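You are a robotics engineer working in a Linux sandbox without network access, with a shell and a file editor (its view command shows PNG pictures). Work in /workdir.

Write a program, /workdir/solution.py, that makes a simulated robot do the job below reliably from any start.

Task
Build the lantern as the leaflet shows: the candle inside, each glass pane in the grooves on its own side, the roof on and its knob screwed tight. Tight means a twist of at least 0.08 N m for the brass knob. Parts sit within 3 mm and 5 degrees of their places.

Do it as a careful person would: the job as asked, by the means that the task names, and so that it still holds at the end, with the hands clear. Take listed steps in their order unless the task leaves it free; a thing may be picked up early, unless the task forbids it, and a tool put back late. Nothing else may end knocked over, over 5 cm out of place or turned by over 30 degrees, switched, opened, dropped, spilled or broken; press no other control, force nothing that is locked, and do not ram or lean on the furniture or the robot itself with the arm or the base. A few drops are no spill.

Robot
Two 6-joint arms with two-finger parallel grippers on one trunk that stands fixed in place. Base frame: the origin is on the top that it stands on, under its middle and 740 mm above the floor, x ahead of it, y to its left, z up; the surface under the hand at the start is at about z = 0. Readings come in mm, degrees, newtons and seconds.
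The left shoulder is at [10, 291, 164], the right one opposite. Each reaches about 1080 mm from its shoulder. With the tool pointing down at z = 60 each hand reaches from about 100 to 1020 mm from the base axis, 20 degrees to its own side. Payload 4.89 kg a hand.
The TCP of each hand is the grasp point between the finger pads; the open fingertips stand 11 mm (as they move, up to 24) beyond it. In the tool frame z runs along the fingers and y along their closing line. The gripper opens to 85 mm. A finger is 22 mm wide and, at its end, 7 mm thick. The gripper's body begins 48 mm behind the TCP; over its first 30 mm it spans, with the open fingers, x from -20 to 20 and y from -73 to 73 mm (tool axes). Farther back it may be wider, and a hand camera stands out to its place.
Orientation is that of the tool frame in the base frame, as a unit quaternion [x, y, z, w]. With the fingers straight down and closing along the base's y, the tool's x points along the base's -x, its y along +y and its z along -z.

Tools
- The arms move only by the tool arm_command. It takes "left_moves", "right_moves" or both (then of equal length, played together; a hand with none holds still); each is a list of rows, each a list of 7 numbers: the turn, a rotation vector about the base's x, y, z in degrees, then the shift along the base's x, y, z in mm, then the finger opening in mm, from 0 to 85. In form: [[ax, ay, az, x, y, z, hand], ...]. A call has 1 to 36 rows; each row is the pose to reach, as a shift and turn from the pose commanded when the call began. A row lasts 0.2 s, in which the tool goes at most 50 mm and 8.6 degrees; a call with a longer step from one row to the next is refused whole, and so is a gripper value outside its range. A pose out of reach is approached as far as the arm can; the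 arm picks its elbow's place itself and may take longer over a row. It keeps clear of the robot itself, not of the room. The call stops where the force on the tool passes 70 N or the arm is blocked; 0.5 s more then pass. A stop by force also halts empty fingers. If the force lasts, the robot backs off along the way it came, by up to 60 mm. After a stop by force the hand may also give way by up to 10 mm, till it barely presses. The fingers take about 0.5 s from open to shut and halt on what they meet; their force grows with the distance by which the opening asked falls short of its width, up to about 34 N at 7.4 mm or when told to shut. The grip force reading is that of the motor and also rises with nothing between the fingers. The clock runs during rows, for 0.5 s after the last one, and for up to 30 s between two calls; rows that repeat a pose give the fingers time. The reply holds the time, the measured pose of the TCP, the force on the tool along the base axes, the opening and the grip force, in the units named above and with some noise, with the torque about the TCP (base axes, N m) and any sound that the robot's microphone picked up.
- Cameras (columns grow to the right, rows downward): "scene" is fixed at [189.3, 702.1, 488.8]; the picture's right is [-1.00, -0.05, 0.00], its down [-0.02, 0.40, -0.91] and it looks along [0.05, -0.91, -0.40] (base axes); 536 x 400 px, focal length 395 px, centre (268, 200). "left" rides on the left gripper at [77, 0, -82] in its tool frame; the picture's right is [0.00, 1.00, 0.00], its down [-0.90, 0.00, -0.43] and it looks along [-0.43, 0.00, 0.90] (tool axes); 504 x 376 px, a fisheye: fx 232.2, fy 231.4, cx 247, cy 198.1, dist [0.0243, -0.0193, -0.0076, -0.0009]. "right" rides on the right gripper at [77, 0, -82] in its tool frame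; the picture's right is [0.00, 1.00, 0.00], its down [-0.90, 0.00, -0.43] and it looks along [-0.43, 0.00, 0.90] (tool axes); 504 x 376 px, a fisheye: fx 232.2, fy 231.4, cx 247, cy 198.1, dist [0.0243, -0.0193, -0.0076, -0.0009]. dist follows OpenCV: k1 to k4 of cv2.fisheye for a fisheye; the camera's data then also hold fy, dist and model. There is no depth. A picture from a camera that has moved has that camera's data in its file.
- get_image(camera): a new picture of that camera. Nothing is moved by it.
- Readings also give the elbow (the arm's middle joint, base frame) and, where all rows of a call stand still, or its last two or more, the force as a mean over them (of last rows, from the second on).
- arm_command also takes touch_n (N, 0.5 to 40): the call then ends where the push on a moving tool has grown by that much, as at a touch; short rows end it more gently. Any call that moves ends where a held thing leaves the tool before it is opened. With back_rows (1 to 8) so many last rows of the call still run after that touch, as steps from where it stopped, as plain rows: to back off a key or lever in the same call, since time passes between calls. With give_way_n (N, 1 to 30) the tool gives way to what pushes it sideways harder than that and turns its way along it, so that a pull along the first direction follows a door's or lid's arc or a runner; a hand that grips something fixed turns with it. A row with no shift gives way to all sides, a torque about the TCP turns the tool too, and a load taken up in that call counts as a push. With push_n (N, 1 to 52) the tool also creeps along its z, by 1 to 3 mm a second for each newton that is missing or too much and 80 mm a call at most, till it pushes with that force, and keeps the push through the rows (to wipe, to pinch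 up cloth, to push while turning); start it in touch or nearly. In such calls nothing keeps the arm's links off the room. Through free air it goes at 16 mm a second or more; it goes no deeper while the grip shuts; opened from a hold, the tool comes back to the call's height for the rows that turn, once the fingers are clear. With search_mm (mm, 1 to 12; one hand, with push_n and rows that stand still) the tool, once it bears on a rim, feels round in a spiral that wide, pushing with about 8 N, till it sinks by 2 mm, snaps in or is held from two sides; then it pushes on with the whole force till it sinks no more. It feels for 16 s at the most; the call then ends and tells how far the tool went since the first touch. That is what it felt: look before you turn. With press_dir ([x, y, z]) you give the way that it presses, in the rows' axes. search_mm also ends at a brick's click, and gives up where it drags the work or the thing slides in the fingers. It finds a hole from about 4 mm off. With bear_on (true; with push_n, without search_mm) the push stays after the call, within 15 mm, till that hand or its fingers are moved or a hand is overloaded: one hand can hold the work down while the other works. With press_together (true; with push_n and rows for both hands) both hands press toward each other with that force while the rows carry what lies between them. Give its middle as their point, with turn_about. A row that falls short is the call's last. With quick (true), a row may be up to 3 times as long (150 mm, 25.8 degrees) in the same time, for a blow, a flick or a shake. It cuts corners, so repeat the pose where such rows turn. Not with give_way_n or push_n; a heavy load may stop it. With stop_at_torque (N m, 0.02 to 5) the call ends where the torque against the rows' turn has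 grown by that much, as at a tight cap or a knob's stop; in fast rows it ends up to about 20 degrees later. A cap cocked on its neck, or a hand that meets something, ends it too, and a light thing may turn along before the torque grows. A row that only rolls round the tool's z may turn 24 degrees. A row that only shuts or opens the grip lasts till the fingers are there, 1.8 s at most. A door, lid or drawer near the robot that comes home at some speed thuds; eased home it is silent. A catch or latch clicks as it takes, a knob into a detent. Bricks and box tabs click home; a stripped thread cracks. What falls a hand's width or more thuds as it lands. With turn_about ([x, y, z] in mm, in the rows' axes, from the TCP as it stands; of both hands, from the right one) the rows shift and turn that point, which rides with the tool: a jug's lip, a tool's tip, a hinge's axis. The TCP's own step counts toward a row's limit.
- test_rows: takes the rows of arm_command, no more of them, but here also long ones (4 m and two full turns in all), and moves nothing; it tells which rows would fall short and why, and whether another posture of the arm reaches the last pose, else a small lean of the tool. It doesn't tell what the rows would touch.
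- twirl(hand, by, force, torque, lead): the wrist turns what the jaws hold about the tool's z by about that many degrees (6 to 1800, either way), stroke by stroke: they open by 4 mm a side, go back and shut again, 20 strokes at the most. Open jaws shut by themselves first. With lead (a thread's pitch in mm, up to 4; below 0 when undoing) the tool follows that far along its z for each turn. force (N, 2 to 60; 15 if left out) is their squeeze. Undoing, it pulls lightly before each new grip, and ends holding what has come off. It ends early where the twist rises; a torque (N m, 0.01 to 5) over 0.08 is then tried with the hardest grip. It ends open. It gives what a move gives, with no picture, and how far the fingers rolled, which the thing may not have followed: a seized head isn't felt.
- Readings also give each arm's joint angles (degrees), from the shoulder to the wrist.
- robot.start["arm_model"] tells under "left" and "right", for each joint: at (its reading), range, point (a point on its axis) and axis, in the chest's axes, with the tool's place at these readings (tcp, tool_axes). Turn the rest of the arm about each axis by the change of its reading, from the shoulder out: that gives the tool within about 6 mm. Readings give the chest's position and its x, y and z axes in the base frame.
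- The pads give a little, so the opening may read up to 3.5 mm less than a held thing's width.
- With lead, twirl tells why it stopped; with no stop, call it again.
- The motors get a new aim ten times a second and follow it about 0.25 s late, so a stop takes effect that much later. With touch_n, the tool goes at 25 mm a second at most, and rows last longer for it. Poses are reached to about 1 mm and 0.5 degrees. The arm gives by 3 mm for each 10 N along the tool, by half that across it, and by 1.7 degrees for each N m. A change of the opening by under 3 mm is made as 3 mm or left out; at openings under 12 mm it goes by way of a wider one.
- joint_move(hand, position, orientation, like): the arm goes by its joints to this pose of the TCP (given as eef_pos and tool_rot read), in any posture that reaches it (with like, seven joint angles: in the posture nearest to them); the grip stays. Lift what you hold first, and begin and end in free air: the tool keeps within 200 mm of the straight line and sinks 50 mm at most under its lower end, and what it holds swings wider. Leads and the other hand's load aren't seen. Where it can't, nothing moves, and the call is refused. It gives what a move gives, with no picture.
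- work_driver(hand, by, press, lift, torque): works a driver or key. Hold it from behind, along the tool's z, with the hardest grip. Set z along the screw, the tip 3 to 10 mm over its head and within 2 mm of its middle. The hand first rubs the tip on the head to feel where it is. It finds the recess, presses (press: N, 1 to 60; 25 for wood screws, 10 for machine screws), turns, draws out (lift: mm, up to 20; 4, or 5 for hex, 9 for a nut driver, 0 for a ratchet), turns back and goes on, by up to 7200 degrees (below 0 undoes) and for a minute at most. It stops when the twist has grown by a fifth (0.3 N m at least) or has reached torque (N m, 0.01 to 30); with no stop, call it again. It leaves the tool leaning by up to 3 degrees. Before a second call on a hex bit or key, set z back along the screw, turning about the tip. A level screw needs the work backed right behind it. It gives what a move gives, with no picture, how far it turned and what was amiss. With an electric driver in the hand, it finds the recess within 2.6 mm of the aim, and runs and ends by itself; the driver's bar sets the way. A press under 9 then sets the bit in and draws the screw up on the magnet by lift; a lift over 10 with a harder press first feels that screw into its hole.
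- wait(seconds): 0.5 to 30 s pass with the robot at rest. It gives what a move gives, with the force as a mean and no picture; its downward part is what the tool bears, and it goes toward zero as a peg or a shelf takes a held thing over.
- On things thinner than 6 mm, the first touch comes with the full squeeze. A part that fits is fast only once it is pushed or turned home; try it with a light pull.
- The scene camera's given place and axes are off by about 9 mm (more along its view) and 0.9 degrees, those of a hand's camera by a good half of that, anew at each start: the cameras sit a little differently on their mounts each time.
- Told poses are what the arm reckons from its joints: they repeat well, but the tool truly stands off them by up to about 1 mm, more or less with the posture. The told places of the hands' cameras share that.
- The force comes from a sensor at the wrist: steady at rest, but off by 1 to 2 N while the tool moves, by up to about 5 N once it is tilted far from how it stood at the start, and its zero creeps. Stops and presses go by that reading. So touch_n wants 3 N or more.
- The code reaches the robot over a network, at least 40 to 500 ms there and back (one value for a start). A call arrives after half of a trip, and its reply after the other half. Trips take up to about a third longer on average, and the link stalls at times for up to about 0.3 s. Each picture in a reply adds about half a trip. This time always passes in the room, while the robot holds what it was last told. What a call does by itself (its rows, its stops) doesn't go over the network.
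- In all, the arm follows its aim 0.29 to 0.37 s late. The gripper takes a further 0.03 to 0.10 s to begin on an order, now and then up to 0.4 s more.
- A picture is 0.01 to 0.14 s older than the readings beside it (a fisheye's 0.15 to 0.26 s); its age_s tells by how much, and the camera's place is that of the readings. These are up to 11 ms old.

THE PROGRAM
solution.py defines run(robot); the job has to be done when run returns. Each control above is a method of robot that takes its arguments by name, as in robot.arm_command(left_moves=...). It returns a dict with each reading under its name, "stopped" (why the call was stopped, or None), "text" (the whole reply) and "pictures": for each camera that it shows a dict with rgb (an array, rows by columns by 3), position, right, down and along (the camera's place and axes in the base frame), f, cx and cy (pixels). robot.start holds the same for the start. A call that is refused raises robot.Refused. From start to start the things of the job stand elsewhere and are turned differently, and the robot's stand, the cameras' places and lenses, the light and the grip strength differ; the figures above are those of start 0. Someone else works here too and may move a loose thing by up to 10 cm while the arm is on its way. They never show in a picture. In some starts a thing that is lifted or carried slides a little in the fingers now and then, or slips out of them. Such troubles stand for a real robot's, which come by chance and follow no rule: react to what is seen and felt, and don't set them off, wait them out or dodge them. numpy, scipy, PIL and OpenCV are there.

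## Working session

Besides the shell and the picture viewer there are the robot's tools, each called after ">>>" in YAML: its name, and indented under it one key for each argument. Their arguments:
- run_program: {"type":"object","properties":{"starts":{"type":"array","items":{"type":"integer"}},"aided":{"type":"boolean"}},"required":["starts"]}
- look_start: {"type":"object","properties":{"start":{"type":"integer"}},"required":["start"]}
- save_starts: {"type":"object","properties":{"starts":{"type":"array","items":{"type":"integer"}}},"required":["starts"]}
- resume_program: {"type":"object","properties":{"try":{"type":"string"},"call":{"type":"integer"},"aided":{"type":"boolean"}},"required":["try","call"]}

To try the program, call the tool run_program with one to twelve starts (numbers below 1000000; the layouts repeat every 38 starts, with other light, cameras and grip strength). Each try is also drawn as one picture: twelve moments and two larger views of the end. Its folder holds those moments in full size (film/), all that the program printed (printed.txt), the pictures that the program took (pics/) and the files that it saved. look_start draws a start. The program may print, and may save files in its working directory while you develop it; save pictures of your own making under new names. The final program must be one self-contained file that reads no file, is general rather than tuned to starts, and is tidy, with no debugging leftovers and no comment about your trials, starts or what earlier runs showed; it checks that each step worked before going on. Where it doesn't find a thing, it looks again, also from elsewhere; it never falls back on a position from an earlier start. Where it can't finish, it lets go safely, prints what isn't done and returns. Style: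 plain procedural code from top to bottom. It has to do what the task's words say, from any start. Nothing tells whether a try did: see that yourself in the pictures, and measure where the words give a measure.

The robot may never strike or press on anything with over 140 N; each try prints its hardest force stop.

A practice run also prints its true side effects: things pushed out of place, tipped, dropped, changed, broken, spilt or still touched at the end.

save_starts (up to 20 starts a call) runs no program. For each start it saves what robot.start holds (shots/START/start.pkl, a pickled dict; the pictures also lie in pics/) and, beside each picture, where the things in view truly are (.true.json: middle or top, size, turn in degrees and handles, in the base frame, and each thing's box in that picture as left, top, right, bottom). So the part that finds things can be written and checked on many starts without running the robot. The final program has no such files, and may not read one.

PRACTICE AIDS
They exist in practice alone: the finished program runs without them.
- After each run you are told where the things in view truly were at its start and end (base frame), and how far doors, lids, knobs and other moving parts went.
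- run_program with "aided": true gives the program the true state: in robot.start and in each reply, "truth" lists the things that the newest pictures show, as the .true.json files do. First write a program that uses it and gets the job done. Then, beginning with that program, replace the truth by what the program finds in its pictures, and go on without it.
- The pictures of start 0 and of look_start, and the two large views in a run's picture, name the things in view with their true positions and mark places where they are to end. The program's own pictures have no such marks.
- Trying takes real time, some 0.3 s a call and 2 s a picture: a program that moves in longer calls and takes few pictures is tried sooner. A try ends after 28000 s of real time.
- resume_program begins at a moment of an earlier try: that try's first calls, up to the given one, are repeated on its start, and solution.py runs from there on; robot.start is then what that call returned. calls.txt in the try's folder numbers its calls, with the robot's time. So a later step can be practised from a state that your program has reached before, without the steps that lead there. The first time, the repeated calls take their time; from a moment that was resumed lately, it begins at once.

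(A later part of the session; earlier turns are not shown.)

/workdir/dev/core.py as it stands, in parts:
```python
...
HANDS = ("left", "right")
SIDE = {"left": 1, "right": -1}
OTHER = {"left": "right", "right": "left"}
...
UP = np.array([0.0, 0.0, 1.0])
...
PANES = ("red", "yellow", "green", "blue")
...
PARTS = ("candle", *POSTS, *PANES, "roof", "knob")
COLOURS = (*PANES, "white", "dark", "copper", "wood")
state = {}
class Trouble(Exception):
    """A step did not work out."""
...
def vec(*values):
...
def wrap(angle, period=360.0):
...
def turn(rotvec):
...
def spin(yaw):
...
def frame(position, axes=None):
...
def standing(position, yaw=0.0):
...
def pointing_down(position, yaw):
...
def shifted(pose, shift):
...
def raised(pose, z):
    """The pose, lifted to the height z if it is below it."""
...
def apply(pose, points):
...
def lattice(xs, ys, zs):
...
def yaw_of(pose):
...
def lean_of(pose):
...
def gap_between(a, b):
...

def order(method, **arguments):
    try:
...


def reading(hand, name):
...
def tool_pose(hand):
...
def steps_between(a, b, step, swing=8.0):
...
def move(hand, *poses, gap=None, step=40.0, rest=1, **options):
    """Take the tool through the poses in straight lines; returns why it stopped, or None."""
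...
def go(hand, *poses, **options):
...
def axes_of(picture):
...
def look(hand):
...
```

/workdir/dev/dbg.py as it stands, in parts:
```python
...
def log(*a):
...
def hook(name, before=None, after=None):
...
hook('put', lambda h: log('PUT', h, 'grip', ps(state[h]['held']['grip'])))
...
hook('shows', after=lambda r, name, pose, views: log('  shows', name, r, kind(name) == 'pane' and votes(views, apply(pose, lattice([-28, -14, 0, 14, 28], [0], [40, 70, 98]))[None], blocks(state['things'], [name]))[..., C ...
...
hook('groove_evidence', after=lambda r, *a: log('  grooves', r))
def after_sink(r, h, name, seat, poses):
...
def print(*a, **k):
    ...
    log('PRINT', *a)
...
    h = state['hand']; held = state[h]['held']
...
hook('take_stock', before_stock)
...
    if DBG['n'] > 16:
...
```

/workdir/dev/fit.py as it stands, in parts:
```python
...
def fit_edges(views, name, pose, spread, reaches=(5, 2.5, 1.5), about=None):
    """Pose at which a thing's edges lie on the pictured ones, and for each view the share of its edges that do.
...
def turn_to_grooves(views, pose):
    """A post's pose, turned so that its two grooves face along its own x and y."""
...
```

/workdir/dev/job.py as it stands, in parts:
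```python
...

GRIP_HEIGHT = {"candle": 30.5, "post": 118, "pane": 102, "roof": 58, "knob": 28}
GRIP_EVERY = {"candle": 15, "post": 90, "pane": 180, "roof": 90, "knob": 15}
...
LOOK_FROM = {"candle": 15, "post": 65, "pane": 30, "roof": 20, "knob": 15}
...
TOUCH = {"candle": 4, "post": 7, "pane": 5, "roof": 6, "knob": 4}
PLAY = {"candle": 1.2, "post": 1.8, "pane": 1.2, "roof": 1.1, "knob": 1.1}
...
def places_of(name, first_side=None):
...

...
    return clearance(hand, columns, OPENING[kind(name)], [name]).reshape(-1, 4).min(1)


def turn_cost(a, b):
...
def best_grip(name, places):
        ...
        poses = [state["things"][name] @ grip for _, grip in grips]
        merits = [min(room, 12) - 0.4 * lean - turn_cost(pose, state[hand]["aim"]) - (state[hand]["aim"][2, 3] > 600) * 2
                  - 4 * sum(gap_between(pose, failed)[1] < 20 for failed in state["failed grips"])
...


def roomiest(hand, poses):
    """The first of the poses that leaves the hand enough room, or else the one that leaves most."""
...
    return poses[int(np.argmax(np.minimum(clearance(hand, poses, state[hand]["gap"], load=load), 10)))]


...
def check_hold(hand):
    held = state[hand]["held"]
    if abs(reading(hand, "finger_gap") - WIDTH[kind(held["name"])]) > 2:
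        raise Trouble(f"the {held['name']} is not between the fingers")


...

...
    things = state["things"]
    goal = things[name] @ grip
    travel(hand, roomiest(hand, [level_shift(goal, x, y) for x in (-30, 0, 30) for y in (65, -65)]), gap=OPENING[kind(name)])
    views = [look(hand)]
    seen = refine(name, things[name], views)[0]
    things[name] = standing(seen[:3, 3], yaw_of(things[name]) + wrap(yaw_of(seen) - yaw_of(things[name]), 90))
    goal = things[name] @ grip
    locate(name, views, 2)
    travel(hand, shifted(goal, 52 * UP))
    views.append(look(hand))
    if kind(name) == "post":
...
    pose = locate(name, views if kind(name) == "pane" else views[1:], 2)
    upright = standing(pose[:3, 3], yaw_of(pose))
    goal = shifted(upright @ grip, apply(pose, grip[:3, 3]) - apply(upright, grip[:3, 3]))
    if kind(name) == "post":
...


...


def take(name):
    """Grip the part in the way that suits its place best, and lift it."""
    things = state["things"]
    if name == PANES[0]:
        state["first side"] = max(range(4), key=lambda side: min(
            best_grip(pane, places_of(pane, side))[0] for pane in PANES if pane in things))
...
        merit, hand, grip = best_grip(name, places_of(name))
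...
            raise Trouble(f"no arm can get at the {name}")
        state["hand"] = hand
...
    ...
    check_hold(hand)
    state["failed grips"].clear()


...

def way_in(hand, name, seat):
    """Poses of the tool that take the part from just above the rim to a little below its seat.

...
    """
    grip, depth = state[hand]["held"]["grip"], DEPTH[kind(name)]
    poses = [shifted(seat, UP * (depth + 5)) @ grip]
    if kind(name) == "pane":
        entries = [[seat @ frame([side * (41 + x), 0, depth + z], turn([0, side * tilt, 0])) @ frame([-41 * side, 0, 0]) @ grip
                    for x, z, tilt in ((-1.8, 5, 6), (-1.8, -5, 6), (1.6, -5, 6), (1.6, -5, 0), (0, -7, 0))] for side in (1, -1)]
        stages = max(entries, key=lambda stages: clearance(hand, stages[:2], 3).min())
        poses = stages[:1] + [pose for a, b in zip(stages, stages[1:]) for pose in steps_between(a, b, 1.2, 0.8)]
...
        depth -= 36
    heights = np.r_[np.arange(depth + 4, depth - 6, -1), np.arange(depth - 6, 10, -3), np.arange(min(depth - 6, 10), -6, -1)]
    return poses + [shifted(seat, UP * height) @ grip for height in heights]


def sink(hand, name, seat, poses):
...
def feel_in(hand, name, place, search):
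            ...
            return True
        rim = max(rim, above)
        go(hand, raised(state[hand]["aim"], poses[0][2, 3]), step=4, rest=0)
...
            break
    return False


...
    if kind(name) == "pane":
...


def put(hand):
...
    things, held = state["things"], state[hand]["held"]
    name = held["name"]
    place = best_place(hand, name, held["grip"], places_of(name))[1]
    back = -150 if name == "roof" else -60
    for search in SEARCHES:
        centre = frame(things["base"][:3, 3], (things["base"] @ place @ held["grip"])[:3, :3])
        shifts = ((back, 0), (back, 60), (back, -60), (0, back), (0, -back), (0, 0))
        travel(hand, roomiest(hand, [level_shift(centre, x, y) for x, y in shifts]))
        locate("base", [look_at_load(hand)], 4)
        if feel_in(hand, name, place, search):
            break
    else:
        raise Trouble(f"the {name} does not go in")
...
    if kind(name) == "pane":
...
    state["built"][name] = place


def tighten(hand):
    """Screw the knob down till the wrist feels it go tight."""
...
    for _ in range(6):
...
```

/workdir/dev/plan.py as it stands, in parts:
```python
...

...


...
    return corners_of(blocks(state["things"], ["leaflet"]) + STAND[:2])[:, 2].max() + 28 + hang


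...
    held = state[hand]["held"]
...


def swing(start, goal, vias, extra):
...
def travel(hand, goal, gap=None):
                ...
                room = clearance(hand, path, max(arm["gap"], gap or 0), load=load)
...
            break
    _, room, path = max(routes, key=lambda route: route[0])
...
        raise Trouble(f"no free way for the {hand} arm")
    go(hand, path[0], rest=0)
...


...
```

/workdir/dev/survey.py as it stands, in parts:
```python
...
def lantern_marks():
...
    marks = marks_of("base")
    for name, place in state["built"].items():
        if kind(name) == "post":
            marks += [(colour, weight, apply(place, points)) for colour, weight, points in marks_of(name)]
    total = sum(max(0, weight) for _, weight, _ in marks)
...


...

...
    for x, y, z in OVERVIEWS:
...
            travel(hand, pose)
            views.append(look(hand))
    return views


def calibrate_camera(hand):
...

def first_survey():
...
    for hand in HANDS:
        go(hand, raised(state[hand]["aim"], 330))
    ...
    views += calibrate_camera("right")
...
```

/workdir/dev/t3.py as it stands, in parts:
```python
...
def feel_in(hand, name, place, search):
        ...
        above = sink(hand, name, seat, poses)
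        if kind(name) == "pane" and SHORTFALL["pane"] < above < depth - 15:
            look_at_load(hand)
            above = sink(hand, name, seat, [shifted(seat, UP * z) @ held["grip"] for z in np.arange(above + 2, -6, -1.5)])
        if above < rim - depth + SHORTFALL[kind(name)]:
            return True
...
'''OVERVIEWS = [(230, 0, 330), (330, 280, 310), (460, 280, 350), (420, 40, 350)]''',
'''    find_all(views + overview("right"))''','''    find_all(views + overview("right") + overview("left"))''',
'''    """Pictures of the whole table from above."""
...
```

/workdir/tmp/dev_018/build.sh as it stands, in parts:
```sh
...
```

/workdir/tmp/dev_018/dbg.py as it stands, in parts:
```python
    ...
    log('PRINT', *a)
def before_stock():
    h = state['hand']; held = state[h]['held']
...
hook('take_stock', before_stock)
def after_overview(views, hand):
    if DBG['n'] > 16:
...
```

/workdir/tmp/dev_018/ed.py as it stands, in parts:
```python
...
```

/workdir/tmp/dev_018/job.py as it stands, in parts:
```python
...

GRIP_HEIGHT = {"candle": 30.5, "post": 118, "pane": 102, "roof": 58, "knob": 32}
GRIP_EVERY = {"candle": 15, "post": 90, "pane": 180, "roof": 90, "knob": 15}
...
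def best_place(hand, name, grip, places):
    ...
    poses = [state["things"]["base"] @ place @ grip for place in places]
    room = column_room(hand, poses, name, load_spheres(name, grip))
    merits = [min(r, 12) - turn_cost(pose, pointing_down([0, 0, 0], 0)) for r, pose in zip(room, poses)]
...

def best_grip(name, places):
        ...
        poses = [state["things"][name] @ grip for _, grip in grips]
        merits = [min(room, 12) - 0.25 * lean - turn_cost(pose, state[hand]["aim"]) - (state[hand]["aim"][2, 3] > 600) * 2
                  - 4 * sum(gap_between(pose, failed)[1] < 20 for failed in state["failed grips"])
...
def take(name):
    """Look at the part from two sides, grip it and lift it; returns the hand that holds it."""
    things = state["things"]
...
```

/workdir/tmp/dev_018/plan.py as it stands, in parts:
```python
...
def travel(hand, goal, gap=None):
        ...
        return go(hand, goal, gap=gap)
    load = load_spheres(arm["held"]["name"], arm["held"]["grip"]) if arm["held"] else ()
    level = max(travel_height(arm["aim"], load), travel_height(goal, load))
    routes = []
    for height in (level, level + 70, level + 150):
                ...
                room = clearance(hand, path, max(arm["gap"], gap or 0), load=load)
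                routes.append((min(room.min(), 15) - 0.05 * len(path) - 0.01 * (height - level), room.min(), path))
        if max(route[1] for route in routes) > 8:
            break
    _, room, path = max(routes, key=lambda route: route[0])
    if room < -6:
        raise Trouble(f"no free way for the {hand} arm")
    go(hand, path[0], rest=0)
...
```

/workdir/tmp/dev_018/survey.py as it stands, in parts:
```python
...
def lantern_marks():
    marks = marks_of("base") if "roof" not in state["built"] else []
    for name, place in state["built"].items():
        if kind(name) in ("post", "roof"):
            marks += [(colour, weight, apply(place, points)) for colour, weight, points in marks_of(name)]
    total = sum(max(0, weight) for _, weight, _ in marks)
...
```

```bash
cd /workdir; cat > dev/t.py <<'E'
from ed import *
sub('core','''def order(method, **arguments):
    reply = getattr(state["robot"], method)(**arguments)
    state["reply"] = reply
    return reply
''','''def order(method, **arguments):
    try:
        state["reply"] = getattr(state["robot"], method)(**arguments)
    except state["robot"].Refused as refusal:
        raise Trouble(f"the robot refused a move: {refusal}")
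    return state["reply"]
''')
func('plan','travel_height','''
def hang_of(pose, load):
    """How far the fingers or their load reach below the tool."""
    return max([26.0] + [-(pose[:3, :3] @ sphere[:3])[2] for sphere in load])


def travel_height(hang):
    """Height of the tool at which what hangs below it passes over all the parts."""
    return corners_of(blocks(state["things"], ["leaflet"]) + STAND[:2])[:, 2].max() + 28 + hang


def load_of(hand):
    held = state[hand]["held"]
    return load_spheres(held["name"], held["grip"]) if held else ()
''')
sub('plan','''    load = load_spheres(arm["held"]["name"], arm["held"]["grip"]) if arm["held"] else ()
    level = max(travel_height(arm["aim"], load), travel_height(goal, load))
''','''    load = load_of(hand)
    level = travel_height(max(hang_of(arm["aim"], load), hang_of(goal, load)))
''','''                routes.append((min(room.min(), 15) - 0.05 * len(path) - 0.01 * (height - level), room.min(), path))
        if max(route[1] for route in routes) > 8:
            break
    _, room, path = max(routes, key=lambda route: route[0])
    if room < -6:
''','''                cost = 0.05 * len(path) + 0.01 * (height - level) + 0.1 * np.maximum(-room, 0).sum()
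                routes.append((min(room.min(), 15) - cost, room, path))
        if max(route[1].min() for route in routes) > 8:
            break
    _, room, path = max(routes, key=lambda route: route[0])
    if room.min() < min(-6, max(-16, min(room[0], room[-1]) - 2)):
''')
func('job','column_room','''
def column_room(hand, poses, name):
    """Room for the hand on its way straight between each of the poses and the height at which it carries the part."""
    level = travel_height(GRIP_HEIGHT[kind(name)])
    columns = [shifted(pose, UP * t * max(0, level - pose[2, 3])) for pose in poses for t in (0, 0.25, 0.55, 1)]
    return clearance(hand, columns, OPENING[kind(name)], [name]).reshape(-1, 4).min(1)
''')
sub('job','column_room(hand, poses, name, load_spheres(name, grip))','column_room(hand, poses, name)',
'''    held = state[hand]["held"]
    load = load_spheres(held["name"], held["grip"]) if held else ()
    poses = [raised(pose, travel_height(pose, load)) for pose in poses]
''','''    load = load_of(hand)
    poses = [raised(pose, travel_height(hang_of(pose, load))) for pose in poses]
''','"knob": 32}','"knob": 28}','- 0.25 * lean -','- 0.4 * lean -')
func('job','take','''
def approach(hand, name, grip):
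    """Look at the part from aside and from above; returns its pose and that of the tool for this grip."""
    things = state["things"]
    goal = things[name] @ grip
    travel(hand, roomiest(hand, [level_shift(goal, x, y) for x in (-30, 0, 30) for y in (65, -65)]), gap=OPENING[kind(name)])
    views = [look(hand)]
    seen = refine(name, things[name], views)[0]
    things[name] = standing(seen[:3, 3], yaw_of(things[name]) + wrap(yaw_of(seen) - yaw_of(things[name]), 90))
    goal = things[name] @ grip
    locate(name, views, 2)
    travel(hand, shifted(goal, 52 * UP))
    views.append(look(hand))
    if kind(name) == "post":
        fits = [fit_edges(views, name, things[name] @ standing([0, 0, 0], yaw), spread_of(name, 4)) for yaw in (0, 18, -18, 36, -36)]
        things[name] = max(fits, key=lambda fit: fit[1].mean())[0]
    pose = locate(name, views if kind(name) == "pane" else views[1:], 2)
    upright = standing(pose[:3, 3], yaw_of(pose))
    goal = shifted(upright @ grip, apply(pose, grip[:3, 3]) - apply(upright, grip[:3, 3]))
    if kind(name) == "post":
        things[name] = turn_to_grooves(views, pose)
    return things[name], goal


def weight_on(hand):
    order("wait", seconds=0.6)
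    return -reading(hand, "wrist_force")[2]


def take(name):
    """Grip the part in the way that suits its place best, and lift it; returns the hand that holds it."""
    things = state["things"]
    if name == PANES[0]:
        state["first side"] = max(range(4), key=lambda side: min(
            best_grip(pane, places_of(pane, side))[0] for pane in PANES if pane in things))
    for _ in range(2):
        merit, hand, grip = best_grip(name, places_of(name))
        if merit < -16:
            raise Trouble(f"no arm can get at the {name}")
        state["hand"] = hand
        pose, goal = approach(hand, name, grip)
        if best_place(hand, name, np.linalg.inv(pose) @ goal, places_of(name))[0] > min(merit, 4):
            break
    settle(hand, shifted(goal, 45 * UP), np.zeros(3), 0.7)
    unloaded = weight_on(hand)
    state["failed grips"].append(goal)
    go(hand, shifted(state[hand]["aim"], -45 * UP), step=5, touch_n=6)
    go(hand, gap=0, rest=2)
    origin = state[hand]["aim"]
    state[hand]["held"] = {"name": name, "grip": centred(tool_pose(hand), pose, name), "from": origin}
    things.pop(name)
    look_at_load(hand, lifted=False)
    go(hand, shifted(origin, 24 * UP), step=4, rest=0)
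    if weight_on(hand) - unloaded > WEIGHT[kind(name)] + 1.2:
        move(hand, origin, step=4, touch_n=6)
        let_go(hand)
        raise Trouble(f"something came up with the {name}")
    check_hold(hand)
    state["failed grips"].clear()
    return hand


def let_go(hand):
    """Open the fingers a little wider than what is between them."""
    state[hand]["held"] = None
    move(hand, shifted(state[hand]["aim"], 0.6 * UP), gap=min(85.0, float(reading(hand, "finger_gap")) + 17), rest=2)
''')
sub('job','TOUCH = {','WEIGHT = {"candle": 0.5, "post": 0.6, "pane": 0.7, "roof": 2, "knob": 1}\nTOUCH = {')
func('job','way_in','''
def way_in(hand, name, seat):
    """Poses of the tool that take the part from just above the rim to a little below its seat.

    A pane dips one corner into its groove first, eases that post outward and levels out. It then weaves
    to and fro, so that an edge that rides on the lip of its groove drops in.
    """
    grip, depth = state[hand]["held"]["grip"], DEPTH[kind(name)]
    poses = [shifted(seat, UP * (depth + 5)) @ grip]
    if kind(name) == "pane":
        entries = [[seat @ frame([side * (41 + x), 0, depth + z], turn([0, side * tilt, 0])) @ frame([-41 * side, 0, 0]) @ grip
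                    for x, z, tilt in ((-1.8, 5, 6), (-1.8, -5, 6), (1.6, -5, 6), (1.6, -5, 0), (0, -7, 0))] for side in (1, -1)]
        stages = max(entries, key=lambda stages: clearance(hand, stages[:2], 3).min())
        poses = stages[:1] + [pose for a, b in zip(stages, stages[1:]) for pose in steps_between(a, b, 1.2, 0.8)]
        poses += [seat @ frame([0, 2.5 * np.sin(k * np.pi / 6), depth - 7 - k]) @ grip for k in range(1, 25)]
        depth -= 36
    heights = np.r_[np.arange(depth + 4, depth - 6, -1), np.arange(depth - 6, 10, -3), np.arange(min(depth - 6, 10), -6, -1)]
    return poses + [shifted(seat, UP * height) @ grip for height in heights]
''')
sub('job','''        if kind(name) == "pane" and SHORTFALL["pane"] < above < depth - 15:
            look_at_load(hand)
            above = sink(hand, name, seat, [shifted(seat, UP * z) @ held["grip"] for z in np.arange(above + 2, -6, -1.5)])
''','','''        rim = max(rim, above)
        go(hand, raised(state[hand]["aim"], poses[0][2, 3]), step=4, rest=0)
''','''        rim = max(rim, above)
        go(hand, raised(state[hand]["aim"], poses[0][2, 3]), step=4, rest=0)
        if kind(name) == "pane" and above < depth - 15:
            break
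''')
s=open('/workdir/dev/job.py').read()
s=s[:s.index('def put(hand):')]+'''def shows(name, pose, views):
    """Whether the pictures show the part at the pose: a pane by its colour, any other part by its edges."""
    if kind(name) == "pane":
        points = apply(pose, lattice([-28, -14, 0, 14, 28], [0], [40, 70, 98]))
        screens = blocks(state["things"], [name])
        return votes(views, points[None], screens)[..., COLOURS.index(name)].mean() > 0.25
    found, shares = fit_edges(views, name, pose, spread_of(name, 2), (3, 1.5))
    return shares.max() > 0.45 and gap_between(found, pose)[0] < 5


def put(hand):
    """Carry the held part to the lantern, feel it into its place, let go and see that it has stayed there."""
    things, held = state["things"], state[hand]["held"]
    name = held["name"]
    place = best_place(hand, name, held["grip"], places_of(name))[1]
    back = -150 if name == "roof" else -60
    for search in SEARCHES:
        centre = frame(things["base"][:3, 3], (things["base"] @ place @ held["grip"])[:3, :3])
        shifts = ((back, 0), (back, 60), (back, -60), (0, back), (0, -back), (0, 0))
        travel(hand, roomiest(hand, [level_shift(centre, x, y) for x, y in shifts]))
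        locate("base", [look_at_load(hand)], 4)
        if feel_in(hand, name, place, search):
            break
    else:
        raise Trouble(f"the {name} does not go in")
    let_go(hand)
    things[name] = things["base"] @ place
    above = shifted(state[hand]["aim"], 52 * UP)
    go(hand, above, step=15)
    if kind(name) == "pane":
        travel(hand, roomiest(hand, sorted([level_shift(above, 0, y) for y in (65, -65)],
                                           key=lambda pose: -gap_between(pose, things["base"])[0])))
    if not shows(name, things[name], [look(hand)]):
        raise Trouble(f"the {name} is not to be seen in its place")
    state["built"][name] = place


def tighten(hand):
    """Screw the knob down till the wrist feels it go tight."""
    things, built = state["things"], state["built"]
    for _ in range(6):
        poses = [pointing_down(things["knob"][:3, 3] + UP * GRIP_HEIGHT["knob"], yaw) for yaw in range(0, 360, 30)]
        room = np.minimum(column_room(hand, poses, "knob"), 60)
        goal = poses[int(np.argmax(room + np.roll(room, 2) + np.roll(room, -2)))]
        travel(hand, shifted(goal, 45 * UP), gap=OPENING["knob"])
        view = look(hand)
        locate("base", [view], 4)
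        if not shows("knob", things["knob"], [view]):
            del built["knob"]
            raise Trouble("the knob is not on the roof")
        goal = frame(things["knob"][:3, 3] + UP * GRIP_HEIGHT["knob"], goal[:3, :3])
        settle(hand, shifted(goal, 30 * UP), np.zeros(3), 0.4)
        go(hand, shifted(state[hand]["aim"], -31 * UP), step=5, touch_n=6)
        reply = order("twirl", hand=hand, by=900, force=15, torque=0.12, lead=1.0)
        state[hand].update(aim=tool_pose(hand), gap=OPENING["knob"])
        built["knob"] = raised(shifted(built["knob"], -UP * abs(reply.get("fingers rolled", 0)) / 360), 178)
        record("base", things["base"])
        go(hand, shifted(state[hand]["aim"], 45 * UP), step=15)
        if "torque asked for" in (reply["stopped"] or ""):
            state["tight"] = True
            return
    raise Trouble("the knob does not go tight")


# ---------------------------------------------------------------- the job

def begin(robot):
    state.update({"robot": robot, "reply": robot.start, "things": {}, "built": {}, "failed grips": [],
                  "hand": "right", "tight": False})
    for hand in HANDS:
        pose = tool_pose(hand)
        state[hand] = {"aim": pose, "gap": 85.0, "fix": np.zeros(12), "held": None,
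                       "mount": axes_of(robot.start["pictures"][hand]).T @ pose[:3, :3],
                       "shoulder": vec(*robot.start["arm_model"][hand]["point"][0]) + robot.start["chest position"]}


def take_stock(name, attempt):
    """After a mishap: keep hold of what is still held, go up and find everything anew."""
    hand = state["hand"]
    order("wait", seconds=1.0)
    held = state[hand]["held"]
    if held and abs(reading(hand, "finger_gap") - WIDTH[kind(held["name"])]) > 2:
        let_go(hand)
    views = overview(hand, attempt)
    if not state[hand]["held"]:
        views += overview(OTHER[hand], attempt)
    find_all(views)
    if name not in state["things"] and not state[hand]["held"]:
        for place in places_of(name):
            if name not in state["built"] and shows(name, state["things"]["base"] @ place, views):
                state["built"][name] = place
                record("base", state["things"]["base"])


def next_part():
    return next((name for name in PARTS if name not in state["built"]), "knob")


def work_on(name):
    """Do what is next to do for the part."""
    if state[state["hand"]]["held"]:
        put(state["hand"])
    elif name not in state["things"]:
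        raise Trouble(f"the {name} is not to be seen")
    elif name in state["built"]:
        tighten(state["hand"])
    else:
        take(name)


def build(views):
    """Put the parts in, one by one; after a mishap look round and go on from how things are then."""
    mishaps, sure = dict.fromkeys(PARTS, 0), True
    while not state["tight"] and mishaps[next_part()] < 6:
        name = next_part()
        try:
            if not sure:
                take_stock(name, mishaps[name] - 1)
            elif "base" not in state["things"]:
                find_all(views)
            else:
                work_on(name)
            sure = True
        except Trouble as trouble:
            print(f"At the {name}: {trouble}.")
            mishaps[name] += 1
            sure = False


def withdraw():
    """Set down what is still held and take the hand out of the way."""
    hand = state["hand"]
    held = state[hand]["held"]
    if held:
        travel(hand, shifted(held["from"], 25 * UP))
        move(hand, shifted(held["from"], -2 * UP), step=2, touch_n=4)
        let_go(hand)
    travel(hand, parked(hand))


def run(robot):
    begin(robot)
    try:
        build(first_survey())
        withdraw()
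    except Trouble as trouble:
        print(f"Stopped: {trouble}.")
    missing = [name for name in PARTS if name not in state["built"]]
    if missing:
        print("Not done: these parts are not in the lantern:", ", ".join(missing))
    print("The lantern is built and its knob is tight." if state["tight"] else "Not done: the knob is not screwed tight.")
'''
open('/workdir/dev/job.py','w').write(s)
sub('job','''lift it; returns the hand that holds it."""''','''lift it."""''','''    state["failed grips"].clear()
    return hand
''','''    state["failed grips"].clear()
''')
sub('survey','''    marks = marks_of("base") if "roof" not in state["built"] else []
    for name, place in state["built"].items():
        if kind(name) in ("post", "roof"):
''','''    if "roof" in state["built"]:
        return [(colour, weight, apply(state["built"]["roof"], points)) for colour, weight, points in marks_of("roof")]
    marks = marks_of("base")
    for name, place in state["built"].items():
        if kind(name) == "post":
''','''    find_all(views + overview("right") + overview("left"))''','''    return views + overview("right", 0) + overview("left", 0)''',
'''def first_survey():
''','''def first_survey():
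    """Calibrate both hand cameras and take pictures of the whole table."""
''')
func('survey','overview','''
def overview(hand, attempt):
    """Pictures of the hand's half of the table from above; each attempt takes them from other places."""
    views, aside = [], spin(100 * attempt) @ vec(0, 70 * (attempt > 0), 0)
    for x, y, z in OVERVIEWS:
        pose = pointing_down((vec(x, y, z) + aside) * [1, SIDE[hand], 1], 0)
        if clearance(hand, [pose], state[hand]["gap"], load=load_of(hand))[0] > 0:
            travel(hand, pose)
            views.append(look(hand))
    return views
''')
sub('dbg','def before_stock():','def before_stock(*a):','def after_overview(views, hand):','def after_overview(views, hand, *a):',
"hook('groove_evidence'","hook('weight_on', after=lambda r, h: log('  weight', round(r, 2)))\nhook('shows', after=lambda r, name, pose, views: log('  shows', name, r, kind(name) == 'pane' and votes(views, apply(pose, lattice([-28, -14, 0, 14, 28], [0], [40, 70, 98]))[None], blocks(state['things'], [name]))[..., COLOURS.index(name)].mean()))\nhook('best_grip', after=lambda r, name, places: name != 'red' and log('  plan', name, round(r[0], 1), r[1], f'lean {lean_of(r[2]):.0f}'))\nhook('groove_evidence'")
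E
cd dev; python t.py && ./build.sh dbg.py
```

```text
1416 ../solution.py
```

>>> run_program:
  starts: [56,57,58,59,62,63,65,67,68,69,70,71]
  aided: true

```text
start 56: the program ran to its end; ended at 1379 s after 689 calls; force stops 0; side effects: none; picture: runs/027_start56/film.png
truly, at the start (base frame, mm): lantern base middle [262.0, -36.0, 15.0], turned 145.0 degrees; grooved post middle [370.0, -222.0, 71.0], turned 103.0 degrees; grooved post middle [381.0, -268.0, 71.0], turned -167.0 degrees; grooved post middle [392.0, -315.0, 71.0], turned 103.0 degrees; grooved post middle [403.0, -362.0, 71.0], turned -167.0 degrees; battery candle middle [451.0, -88.0, 17.0], turned -128.0 degrees; glass pane middle [251.0, 169.0, 60.0], turned -89.0 degrees; glass pane middle [449.0, 257.0, 60.0], turned -89.0 degrees; glass pane middle [249.0, 283.0, 60.0], turned -89.0 degrees; glass pane middle [454.0, 143.0, 60.0], turned -89.0 degrees; copper roof middle [110.0, -247.0, 32.0], turned 121.0 degrees; brass knob middle [552.0, -338.0, 13.0], turned 81.0 degrees; lantern leaflet middle [639.0, 35.0, 133.0], turned -92.0 degrees; pane holder middle [451.0, 200.0, 10.0], turned -89.0 degrees; post holder middle [387.0, -292.0, 11.0], turned -77.0 degrees; pane holder middle [249.0, 226.0, 10.0], turned -89.0 degrees
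truly, at the end (base frame, mm): lantern base middle [262.0, -33.0, 15.0], turned 134.0 degrees; grooved post middle [260.0, -97.0, 69.0], turned 44.0 degrees; grooved post middle [198.0, -31.0, 69.0], turned -46.0 degrees; grooved post middle [325.0, -35.0, 69.0], turned 134.0 degrees; grooved post middle [263.0, 31.0, 69.0], turned -137.0 degrees; battery candle middle [261.0, -33.0, 39.0], turned -143.0 degrees; glass pane middle [293.0, -65.0, 76.0], turned -136.0 degrees; glass pane middle [294.0, -1.0, 76.0], turned 134.0 degrees; glass pane middle [230.0, 0.0, 76.0], turned 44.0 degrees; glass pane middle [229.0, -64.0, 76.0], turned 134.0 degrees; copper roof middle [262.0, -33.0, 157.0], turned 134.0 degrees; brass knob middle [262.0, -33.0, 191.0], turned 72.0 degrees

start 57: the program ran to its end; ended at 1037 s after 551 calls; force stops 0; side effects: none; picture: runs/027_start57/film.png
truly, at the start (base frame, mm): lantern base middle [107.0, 167.0, 15.0], turned -1.0 degrees; grooved post middle [324.0, -86.0, 71.0], turned 93.0 degrees; grooved post middle [326.0, -134.0, 71.0], turned -177.0 degrees; grooved post middle [328.0, -182.0, 71.0], turned 93.0 degrees; grooved post middle [331.0, -229.0, 71.0], turned -177.0 degrees; battery candle middle [252.0, 33.0, 17.0], turned 168.0 degrees; glass pane middle [229.0, 267.0, 60.0], turned -89.0 degrees; glass pane middle [348.0, 316.0, 60.0], turned -95.0 degrees; glass pane middle [228.0, 381.0, 60.0], turned -89.0 degrees; glass pane middle [341.0, 202.0, 60.0], turned -95.0 degrees; copper roof middle [88.0, -167.0, 32.0], turned -143.0 degrees; brass knob middle [211.0, 91.0, 13.0], turned 77.0 degrees; lantern leaflet middle [536.0, 75.0, 133.0], turned -82.0 degrees; pane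 holder middle [227.0, 324.0, 10.0], turned -89.0 degrees; post holder middle [327.0, -158.0, 11.0], turned -87.0 degrees; pane holder middle [344.0, 259.0, 10.0], turned -95.0 degrees
truly, at the end (base frame, mm): lantern base middle [107.0, 167.0, 15.0], turned -8.0 degrees; grooved post middle [158.0, 205.0, 69.0], turned 172.0 degrees; grooved post middle [56.0, 128.0, 69.0], turned -8.0 degrees; grooved post middle [145.0, 116.0, 69.0], turned 82.0 degrees; grooved post middle [69.0, 218.0, 69.0], turned -97.0 degrees; battery candle middle [107.0, 166.0, 39.0], turned 161.0 degrees; glass pane middle [101.0, 122.0, 76.0], turned 172.0 degrees; glass pane middle [152.0, 160.0, 76.0], turned -98.0 degrees; glass pane middle [114.0, 211.0, 76.0], turned -8.0 degrees; glass pane middle [62.0, 172.0, 76.0], turned 82.0 degrees; copper roof middle [107.0, 167.0, 157.0], turned 83.0 degrees; brass knob middle [107.0, 167.0, 191.0], turned -43.0 degrees

start 58: the program ran to its end; ended at 1211 s after 573 calls; force stops 0; side effects: none; picture: runs/027_start58/film.png
truly, at the start (base frame, mm): lantern base middle [388.0, 39.0, 15.0], turned 81.0 degrees; grooved post middle [388.0, -107.0, 71.0], turned 98.0 degrees; grooved post middle [395.0, -154.0, 71.0], turned -172.0 degrees; grooved post middle [402.0, -202.0, 71.0], turned 98.0 degrees; grooved post middle [408.0, -249.0, 71.0], turned -172.0 degrees; battery candle middle [253.0, -93.0, 17.0], turned -168.0 degrees; glass pane middle [108.0, 119.0, 60.0], turned -99.0 degrees; glass pane middle [420.0, 290.0, 60.0], turned -94.0 degrees; glass pane middle [125.0, 232.0, 60.0], turned -99.0 degrees; glass pane middle [415.0, 176.0, 60.0], turned -94.0 degrees; copper roof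 middle [137.0, -227.0, 32.0], turned -50.0 degrees; brass knob middle [511.0, -345.0, 13.0], turned -167.0 degrees; lantern leaflet middle [618.0, -57.0, 133.0], turned -87.0 degrees; pane holder middle [417.0, 233.0, 10.0], turned -94.0 degrees; post holder middle [398.0, -178.0, 11.0], turned -82.0 degrees; pane holder middle [115.0, 176.0, 10.0], turned -99.0 degrees
truly, at the end (base frame, mm): lantern base middle [387.0, 38.0, 15.0], turned 79.0 degrees; grooved post middle [440.0, 74.0, 69.0], turned 169.0 degrees; grooved post middle [334.0, 2.0, 69.0], turned -11.0 degrees; grooved post middle [352.0, 91.0, 69.0], turned -101.0 degrees; grooved post middle [422.0, -15.0, 69.0], turned 80.0 degrees; glass pane middle [396.0, 82.0, 76.0], turned 169.0 degrees; glass pane middle [343.0, 47.0, 76.0], turned -101.0 degrees; glass pane middle [378.0, -6.0, 76.0], turned 169.0 degrees; copper roof middle [387.0, 38.0, 157.0], turned -11.0 degrees; brass knob middle [387.0, 38.0, 191.0], turned -84.0 degrees

start 59: the program ran to its end; ended at 1121 s after 620 calls; force stops 0; side effects: none; picture: runs/027_start59/film.png
truly, at the start (base frame, mm): lantern base middle [425.0, -12.0, 15.0], turned 155.0 degrees; grooved post middle [407.0, -192.0, 71.0], turned 92.0 degrees; grooved post middle [409.0, -240.0, 71.0], turned -178.0 degrees; grooved post middle [410.0, -288.0, 71.0], turned 92.0 degrees; grooved post middle [412.0, -336.0, 71.0], turned -178.0 degrees; battery candle middle [159.0, -145.0, 17.0], turned -72.0 degrees; glass pane middle [236.0, 121.0, 60.0], turned -72.0 degrees; glass pane middle [409.0, 291.0, 60.0], turned -120.0 degrees; glass pane middle [201.0, 230.0, 60.0], turned -72.0 degrees; glass pane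 middle [354.0, 191.0, 60.0], turned -120.0 degrees; copper roof middle [234.0, -261.0, 32.0], turned -96.0 degrees; brass knob middle [210.0, -47.0, 13.0], turned -12.0 degrees; lantern leaflet middle [636.0, 19.0, 133.0], turned -91.0 degrees; post holder middle [410.0, -264.0, 11.0], turned -88.0 degrees; pane holder middle [382.0, 241.0, 10.0], turned -120.0 degrees
truly, at the end (base frame, mm): lantern base middle [426.0, -12.0, 15.0], turned 154.0 degrees; grooved post middle [486.0, 9.0, 69.0], turned 155.0 degrees; grooved post middle [366.0, -34.0, 69.0], turned -26.0 degrees; grooved post middle [447.0, -72.0, 69.0], turned 65.0 degrees; grooved post middle [405.0, 48.0, 69.0], turned -115.0 degrees; battery candle middle [425.0, -11.0, 39.0], turned -13.0 degrees; glass pane middle [467.0, -32.0, 76.0], turned -116.0 degrees; glass pane middle [445.0, 29.0, 76.0], turned 155.0 degrees; glass pane middle [385.0, 7.0, 76.0], turned 64.0 degrees; glass pane middle [406.0, -53.0, 76.0], turned 155.0 degrees; copper roof middle [426.0, -12.0, 157.0], turned -115.0 degrees; brass knob middle [426.0, -12.0, 191.0], turned -3.0 degrees

start 62: the program ran to its end; ended at 1117 s after 608 calls; force stops 0; side effects: none; picture: runs/027_start62/film.png
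truly, at the start (base frame, mm): lantern base middle [255.0, -22.0, 15.0], turned 39.0 degrees; grooved post middle [394.0, -143.0, 71.0], turned 94.0 degrees; grooved post middle [397.0, -191.0, 71.0], turned -176.0 degrees; grooved post middle [400.0, -238.0, 71.0], turned 94.0 degrees; grooved post middle [403.0, -286.0, 71.0], turned -176.0 degrees; battery candle middle [396.0, 11.0, 17.0], turned 34.0 degrees; glass pane middle [132.0, 157.0, 60.0], turned -115.0 degrees; glass pane middle [403.0, 250.0, 60.0], turned -89.0 degrees; glass pane middle [181.0, 260.0, 60.0], turned -115.0 degrees; glass pane middle [407.0, 136.0, 60.0], turned -89.0 degrees; copper roof middle [257.0, -306.0, 32.0], turned -54.0 degrees; brass knob middle [397.0, -81.0, 13.0], turned 179.0 degrees; lantern leaflet middle [594.0, 16.0, 133.0], turned -96.0 degrees; post holder middle [398.0, -214.0, 11.0], turned -86.0 degrees; pane holder middle [405.0, 193.0, 10.0], turned -89.0 degrees
truly, at the end (base frame, mm): lantern base middle [255.0, -23.0, 15.0], turned 35.0 degrees; grooved post middle [318.0, -33.0, 69.0], turned 126.0 degrees; grooved post middle [265.0, 40.0, 69.0], turned -144.0 degrees; grooved post middle [192.0, -13.0, 69.0], turned -55.0 degrees; glass pane middle [292.0, 3.0, 76.0], turned 126.0 degrees; glass pane middle [228.0, 14.0, 76.0], turned -144.0 degrees; glass pane middle [218.0, -49.0, 76.0], turned -54.0 degrees; copper roof middle [255.0, -23.0, 157.0], turned -54.0 degrees; brass knob middle [255.0, -23.0, 191.0], turned 35.0 degrees

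start 63: the program ran to its end; ended at 1161 s after 620 calls; force stops 0; side effects: none; picture: runs/027_start63/film.png
truly, at the start (base frame, mm): lantern base middle [140.0, 59.0, 15.0], turned 92.0 degrees; grooved post middle [390.0, -136.0, 71.0], turned 89.0 degrees; grooved post middle [390.0, -184.0, 71.0], turned 179.0 degrees; grooved post middle [389.0, -232.0, 71.0], turned 89.0 degrees; grooved post middle [388.0, -280.0, 71.0], turned 179.0 degrees; battery candle middle [181.0, -78.0, 17.0], turned -46.0 degrees; glass pane middle [165.0, 225.0, 60.0], turned -129.0 degrees; glass pane middle [367.0, 332.0, 60.0], turned -60.0 degrees; glass pane middle [236.0, 314.0, 60.0], turned -129.0 degrees; glass pane middle [427.0, 235.0, 60.0], turned -60.0 degrees; copper roof middle [66.0, -204.0, 32.0], turned -86.0 degrees; brass knob middle [389.0, 1.0, 13.0], turned 72.0 degrees; lantern leaflet middle [631.0, 76.0, 133.0], turned -88.0 degrees; post holder middle [389.0, -208.0, 11.0], turned -91.0 degrees; pane holder middle [397.0, 284.0, 10.0], turned -60.0 degrees
truly, at the end (base frame, mm): lantern base middle [125.0, 60.0, 15.0], turned 83.0 degrees; grooved post middle [75.0, 20.0, 69.0], turned -6.0 degrees; grooved post middle [165.0, 10.0, 69.0], turned 84.0 degrees; glass pane middle [119.0, 15.0, 76.0], turned -6.0 degrees; copper roof middle [125.0, 60.0, 157.0], turned 84.0 degrees; brass knob middle [125.0, 60.0, 191.0], turned -49.0 degrees

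start 65: the program ran to its end; ended at 899 s after 479 calls; force stops 0; side effects: none; picture: runs/027_start65/film.png
truly, at the start (base frame, mm): lantern base middle [398.0, 82.0, 15.0], turned 99.0 degrees; grooved post middle [379.0, -39.0, 71.0], turned 109.0 degrees; grooved post middle [394.0, -84.0, 71.0], turned -161.0 degrees; grooved post middle [410.0, -129.0, 71.0], turned 109.0 degrees; grooved post middle [426.0, -175.0, 71.0], turned -161.0 degrees; battery candle middle [171.0, 83.0, 17.0], turned -27.0 degrees; glass pane middle [233.0, 212.0, 60.0], turned -85.0 degrees; glass pane middle [382.0, 339.0, 60.0], turned -93.0 degrees; glass pane middle [223.0, 326.0, 60.0], turned -85.0 degrees; glass pane middle [378.0, 225.0, 60.0], turned -93.0 degrees; copper roof middle [210.0, -223.0, 32.0], turned 76.0 degrees; brass knob middle [107.0, 41.0, 13.0], turned -94.0 degrees; lantern leaflet middle [599.0, 65.0, 133.0], turned -88.0 degrees; post holder middle [402.0, -107.0, 11.0], turned -71.0 degrees; pane holder middle [380.0, 282.0, 10.0], turned -93.0 degrees
truly, at the end (base frame, mm): lantern base middle [396.0, 82.0, 15.0], turned 99.0 degrees; grooved post middle [448.0, 45.0, 69.0], turned 99.0 degrees; grooved post middle [359.0, 30.0, 69.0], turned 10.0 degrees; grooved post middle [433.0, 134.0, 69.0], turned -171.0 degrees; grooved post middle [345.0, 119.0, 69.0], turned -80.0 degrees; battery candle middle [396.0, 81.0, 39.0], turned -18.0 degrees; glass pane middle [404.0, 38.0, 76.0], turned -170.0 degrees; glass pane middle [440.0, 90.0, 76.0], turned 100.0 degrees; glass pane middle [389.0, 127.0, 76.0], turned 10.0 degrees; glass pane middle [352.0, 75.0, 76.0], turned 100.0 degrees; copper roof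 middle [396.0, 82.0, 157.0], turned -170.0 degrees; brass knob middle [396.0, 82.0, 191.0], turned -21.0 degrees

start 67: the program ran to its end; ended at 1224 s after 620 calls; force stops 0; side effects: none; picture: runs/027_start67/film.png
truly, at the start (base frame, mm): lantern base middle [325.0, -51.0, 15.0], turned -73.0 degrees; grooved post middle [340.0, -204.0, 71.0], turned 92.0 degrees; grooved post middle [342.0, -251.0, 71.0], turned -178.0 degrees; grooved post middle [344.0, -299.0, 71.0], turned 92.0 degrees; grooved post middle [346.0, -347.0, 71.0], turned -178.0 degrees; battery candle middle [174.0, -185.0, 17.0], turned 109.0 degrees; glass pane middle [212.0, 174.0, 60.0], turned -85.0 degrees; glass pane middle [337.0, 292.0, 60.0], turned -85.0 degrees; glass pane middle [201.0, 288.0, 60.0], turned -85.0 degrees; glass pane middle [349.0, 178.0, 60.0], turned -85.0 degrees; copper roof middle [135.0, -75.0, 32.0], turned -169.0 degrees; brass knob middle [113.0, 170.0, 13.0], turned -105.0 degrees; lantern leaflet middle [566.0, 20.0, 133.0], turned -102.0 degrees; post holder middle [343.0, -275.0, 11.0], turned -88.0 degrees; pane holder middle [343.0, 235.0, 10.0], turned -85.0 degrees
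truly, at the end (base frame, mm): lantern base middle [324.0, -51.0, 15.0], turned -75.0 degrees; grooved post middle [292.0, -106.0, 69.0], turned 16.0 degrees; grooved post middle [269.0, -19.0, 69.0], turned -75.0 degrees; glass pane middle [280.0, -62.0, 76.0], turned -75.0 degrees; copper roof middle [324.0, -51.0, 157.0], turned -74.0 degrees; brass knob middle [324.0, -51.0, 191.0], turned 88.0 degrees

start 68: the program ran to its end; ended at 1283 s after 725 calls; force stops 0; side effects: none; picture: runs/027_start68/film.png
truly, at the start (base frame, mm): lantern base middle [259.0, 38.0, 15.0], turned -73.0 degrees; grooved post middle [414.0, -120.0, 71.0], turned 70.0 degrees; grooved post middle [398.0, -165.0, 71.0], turned 160.0 degrees; grooved post middle [381.0, -210.0, 71.0], turned 70.0 degrees; grooved post middle [365.0, -255.0, 71.0], turned 160.0 degrees; battery candle middle [143.0, -142.0, 17.0], turned -24.0 degrees; glass pane middle [219.0, 213.0, 60.0], turned -89.0 degrees; glass pane middle [395.0, 139.0, 60.0], turned -83.0 degrees; glass pane middle [216.0, 327.0, 60.0], turned -89.0 degrees; glass pane middle [412.0, 26.0, 60.0], turned -83.0 degrees; copper roof middle [202.0, -296.0, 32.0], turned -56.0 degrees; brass knob middle [247.0, -86.0, 13.0], turned -53.0 degrees; lantern leaflet middle [595.0, -42.0, 133.0], turned -87.0 degrees; post holder middle [389.0, -188.0, 11.0], turned -110.0 degrees; pane holder middle [404.0, 83.0, 10.0], turned -83.0 degrees
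truly, at the end (base frame, mm): lantern base middle [259.0, 38.0, 15.0], turned -73.0 degrees; grooved post middle [229.0, -18.0, 69.0], turned 18.0 degrees; grooved post middle [202.0, 68.0, 69.0], turned -73.0 degrees; grooved post middle [315.0, 8.0, 69.0], turned 107.0 degrees; glass pane middle [272.0, -5.0, 76.0], turned -163.0 degrees; glass pane middle [215.0, 25.0, 76.0], turned 107.0 degrees; copper roof middle [258.0, 38.0, 157.0], turned 18.0 degrees; brass knob middle [258.0, 38.0, 191.0], turned -89.0 degrees

start 69: the program ran to its end; ended at 1071 s after 574 calls; force stops 0; side effects: none; picture: runs/027_start69/film.png
truly, at the start (base frame, mm): lantern base middle [180.0, 137.0, 15.0], turned 170.0 degrees; grooved post middle [370.0, -81.0, 71.0], turned 106.0 degrees; grooved post middle [382.0, -127.0, 71.0], turned -164.0 degrees; grooved post middle [395.0, -173.0, 71.0], turned 106.0 degrees; grooved post middle [408.0, -220.0, 71.0], turned -164.0 degrees; battery candle middle [251.0, -18.0, 17.0], turned -118.0 degrees; glass pane middle [248.0, 314.0, 60.0], turned -89.0 degrees; glass pane middle [382.0, 392.0, 60.0], turned -112.0 degrees; glass pane middle [246.0, 428.0, 60.0], turned -89.0 degrees; glass pane middle [341.0, 285.0, 60.0], turned -112.0 degrees; copper roof middle [169.0, -218.0, 32.0], turned 24.0 degrees; brass knob middle [370.0, 193.0, 13.0], turned -44.0 degrees; pane holder middle [362.0, 338.0, 10.0], turned -112.0 degrees; lantern leaflet middle [626.0, 25.0, 133.0], turned -102.0 degrees; pane holder middle [246.0, 371.0, 10.0], turned -89.0 degrees; post holder middle [389.0, -150.0, 11.0], turned -74.0 degrees
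truly, at the end (base frame, mm): lantern base middle [182.0, 134.0, 15.0], turned 164.0 degrees; grooved post middle [127.0, 103.0, 69.0], turned -15.0 degrees; grooved post middle [213.0, 79.0, 69.0], turned 75.0 degrees; grooved post middle [151.0, 190.0, 69.0], turned -106.0 degrees; glass pane middle [170.0, 91.0, 76.0], turned 164.0 degrees; copper roof middle [182.0, 134.0, 157.0], turned -15.0 degrees; brass knob middle [182.0, 134.0, 191.0], turned 34.0 degrees

start 70: the program ran to its end; ended at 788 s after 459 calls; force stops 0; side effects: none; picture: runs/027_start70/film.png
truly, at the start (base frame, mm): lantern base middle [169.0, 48.0, 15.0], turned -131.0 degrees; grooved post middle [384.0, -113.0, 71.0], turned 90.0 degrees; grooved post middle [384.0, -161.0, 71.0], turned -180.0 degrees; grooved post middle [384.0, -209.0, 71.0], turned 90.0 degrees; grooved post middle [385.0, -257.0, 71.0], turned -180.0 degrees; battery candle middle [399.0, 60.0, 17.0], turned 86.0 degrees; glass pane middle [209.0, 297.0, 60.0], turned -109.0 degrees; glass pane middle [367.0, 375.0, 60.0], turned -64.0 degrees; glass pane middle [247.0, 405.0, 60.0], turned -109.0 degrees; glass pane middle [420.0, 274.0, 60.0], turned -64.0 degrees; copper roof middle [208.0, -136.0, 32.0], turned -124.0 degrees; brass knob middle [229.0, -262.0, 13.0], turned -51.0 degrees; pane holder middle [393.0, 324.0, 10.0], turned -64.0 degrees; lantern leaflet middle [620.0, 162.0, 133.0], turned -95.0 degrees; post holder middle [384.0, -185.0, 11.0], turned -90.0 degrees; pane holder middle [227.0, 351.0, 10.0], turned -109.0 degrees
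truly, at the end (base frame, mm): lantern base middle [172.0, 49.0, 15.0], turned -130.0 degrees; grooved post middle [235.0, 55.0, 69.0], turned 141.0 degrees; grooved post middle [108.0, 43.0, 69.0], turned -40.0 degrees; grooved post middle [178.0, -14.0, 69.0], turned 50.0 degrees; grooved post middle [166.0, 112.0, 69.0], turned -129.0 degrees; battery candle middle [172.0, 49.0, 39.0], turned 77.0 degrees; glass pane middle [312.0, -57.0, 8.0], turned 175.0 degrees; glass pane middle [367.0, 375.0, 60.0], turned -64.0 degrees; glass pane middle [249.0, 404.0, 60.0], turned -109.0 degrees; glass pane middle [420.0, 274.0, 60.0], turned -64.0 degrees; copper roof middle [207.0, -137.0, 32.0], turned -124.0 degrees; brass knob middle [229.0, -262.0, 13.0], turned -51.0 degrees; lantern leaflet middle [620.0, 162.0, 133.0], turned -95.0 degrees; pane holder middle [393.0, 324.0, 10.0], turned -64.0 degrees; post holder middle [383.0, -185.0, 11.0], turned -89.0 degrees; pane holder middle [228.0, 351.0, 10.0], turned -109.0 degrees

start 71: the program ran to its end; ended at 1004 s after 540 calls; force stops 0; side effects: none; picture: runs/027_start71/film.png
truly, at the start (base frame, mm): lantern base middle [173.0, 125.0, 15.0], turned 157.0 degrees; grooved post middle [289.0, -77.0, 71.0], turned 89.0 degrees; grooved post middle [288.0, -125.0, 71.0], turned 179.0 degrees; grooved post middle [287.0, -173.0, 71.0], turned 89.0 degrees; grooved post middle [286.0, -221.0, 71.0], turned 179.0 degrees; battery candle middle [373.0, -189.0, 17.0], turned -176.0 degrees; glass pane middle [208.0, 297.0, 60.0], turned -81.0 degrees; glass pane middle [372.0, 296.0, 60.0], turned -86.0 degrees; glass pane middle [191.0, 410.0, 60.0], turned -81.0 degrees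; glass pane middle [383.0, 182.0, 60.0], turned -86.0 degrees; copper roof middle [155.0, -71.0, 32.0], turned -20.0 degrees; brass knob middle [285.0, 24.0, 13.0], turned 63.0 degrees; pane holder middle [198.0, 353.0, 10.0], turned -81.0 degrees; pane holder middle [377.0, 239.0, 10.0], turned -86.0 degrees; lantern leaflet middle [556.0, 175.0, 133.0], turned -88.0 degrees; post holder middle [287.0, -149.0, 11.0], turned -91.0 degrees
truly, at the end (base frame, mm): lantern base middle [171.0, 124.0, 15.0], turned 152.0 degrees; grooved post middle [232.0, 143.0, 69.0], turned 152.0 degrees; grooved post middle [110.0, 106.0, 69.0], turned -28.0 degrees; grooved post middle [153.0, 185.0, 69.0], turned -119.0 degrees; grooved post middle [189.0, 63.0, 69.0], turned 62.0 degrees; battery candle middle [171.0, 125.0, 39.0], turned 123.0 degrees; glass pane middle [211.0, 103.0, 76.0], turned 62.0 degrees; glass pane middle [192.0, 164.0, 76.0], turned 152.0 degrees; glass pane middle [131.0, 146.0, 76.0], turned -118.0 degrees; glass pane middle [149.0, 85.0, 76.0], turned 152.0 degrees; copper roof middle [171.0, 124.0, 157.0], turned 62.0 degrees; brass knob middle [171.0, 124.0, 191.0], turned 8.0 degrees
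```

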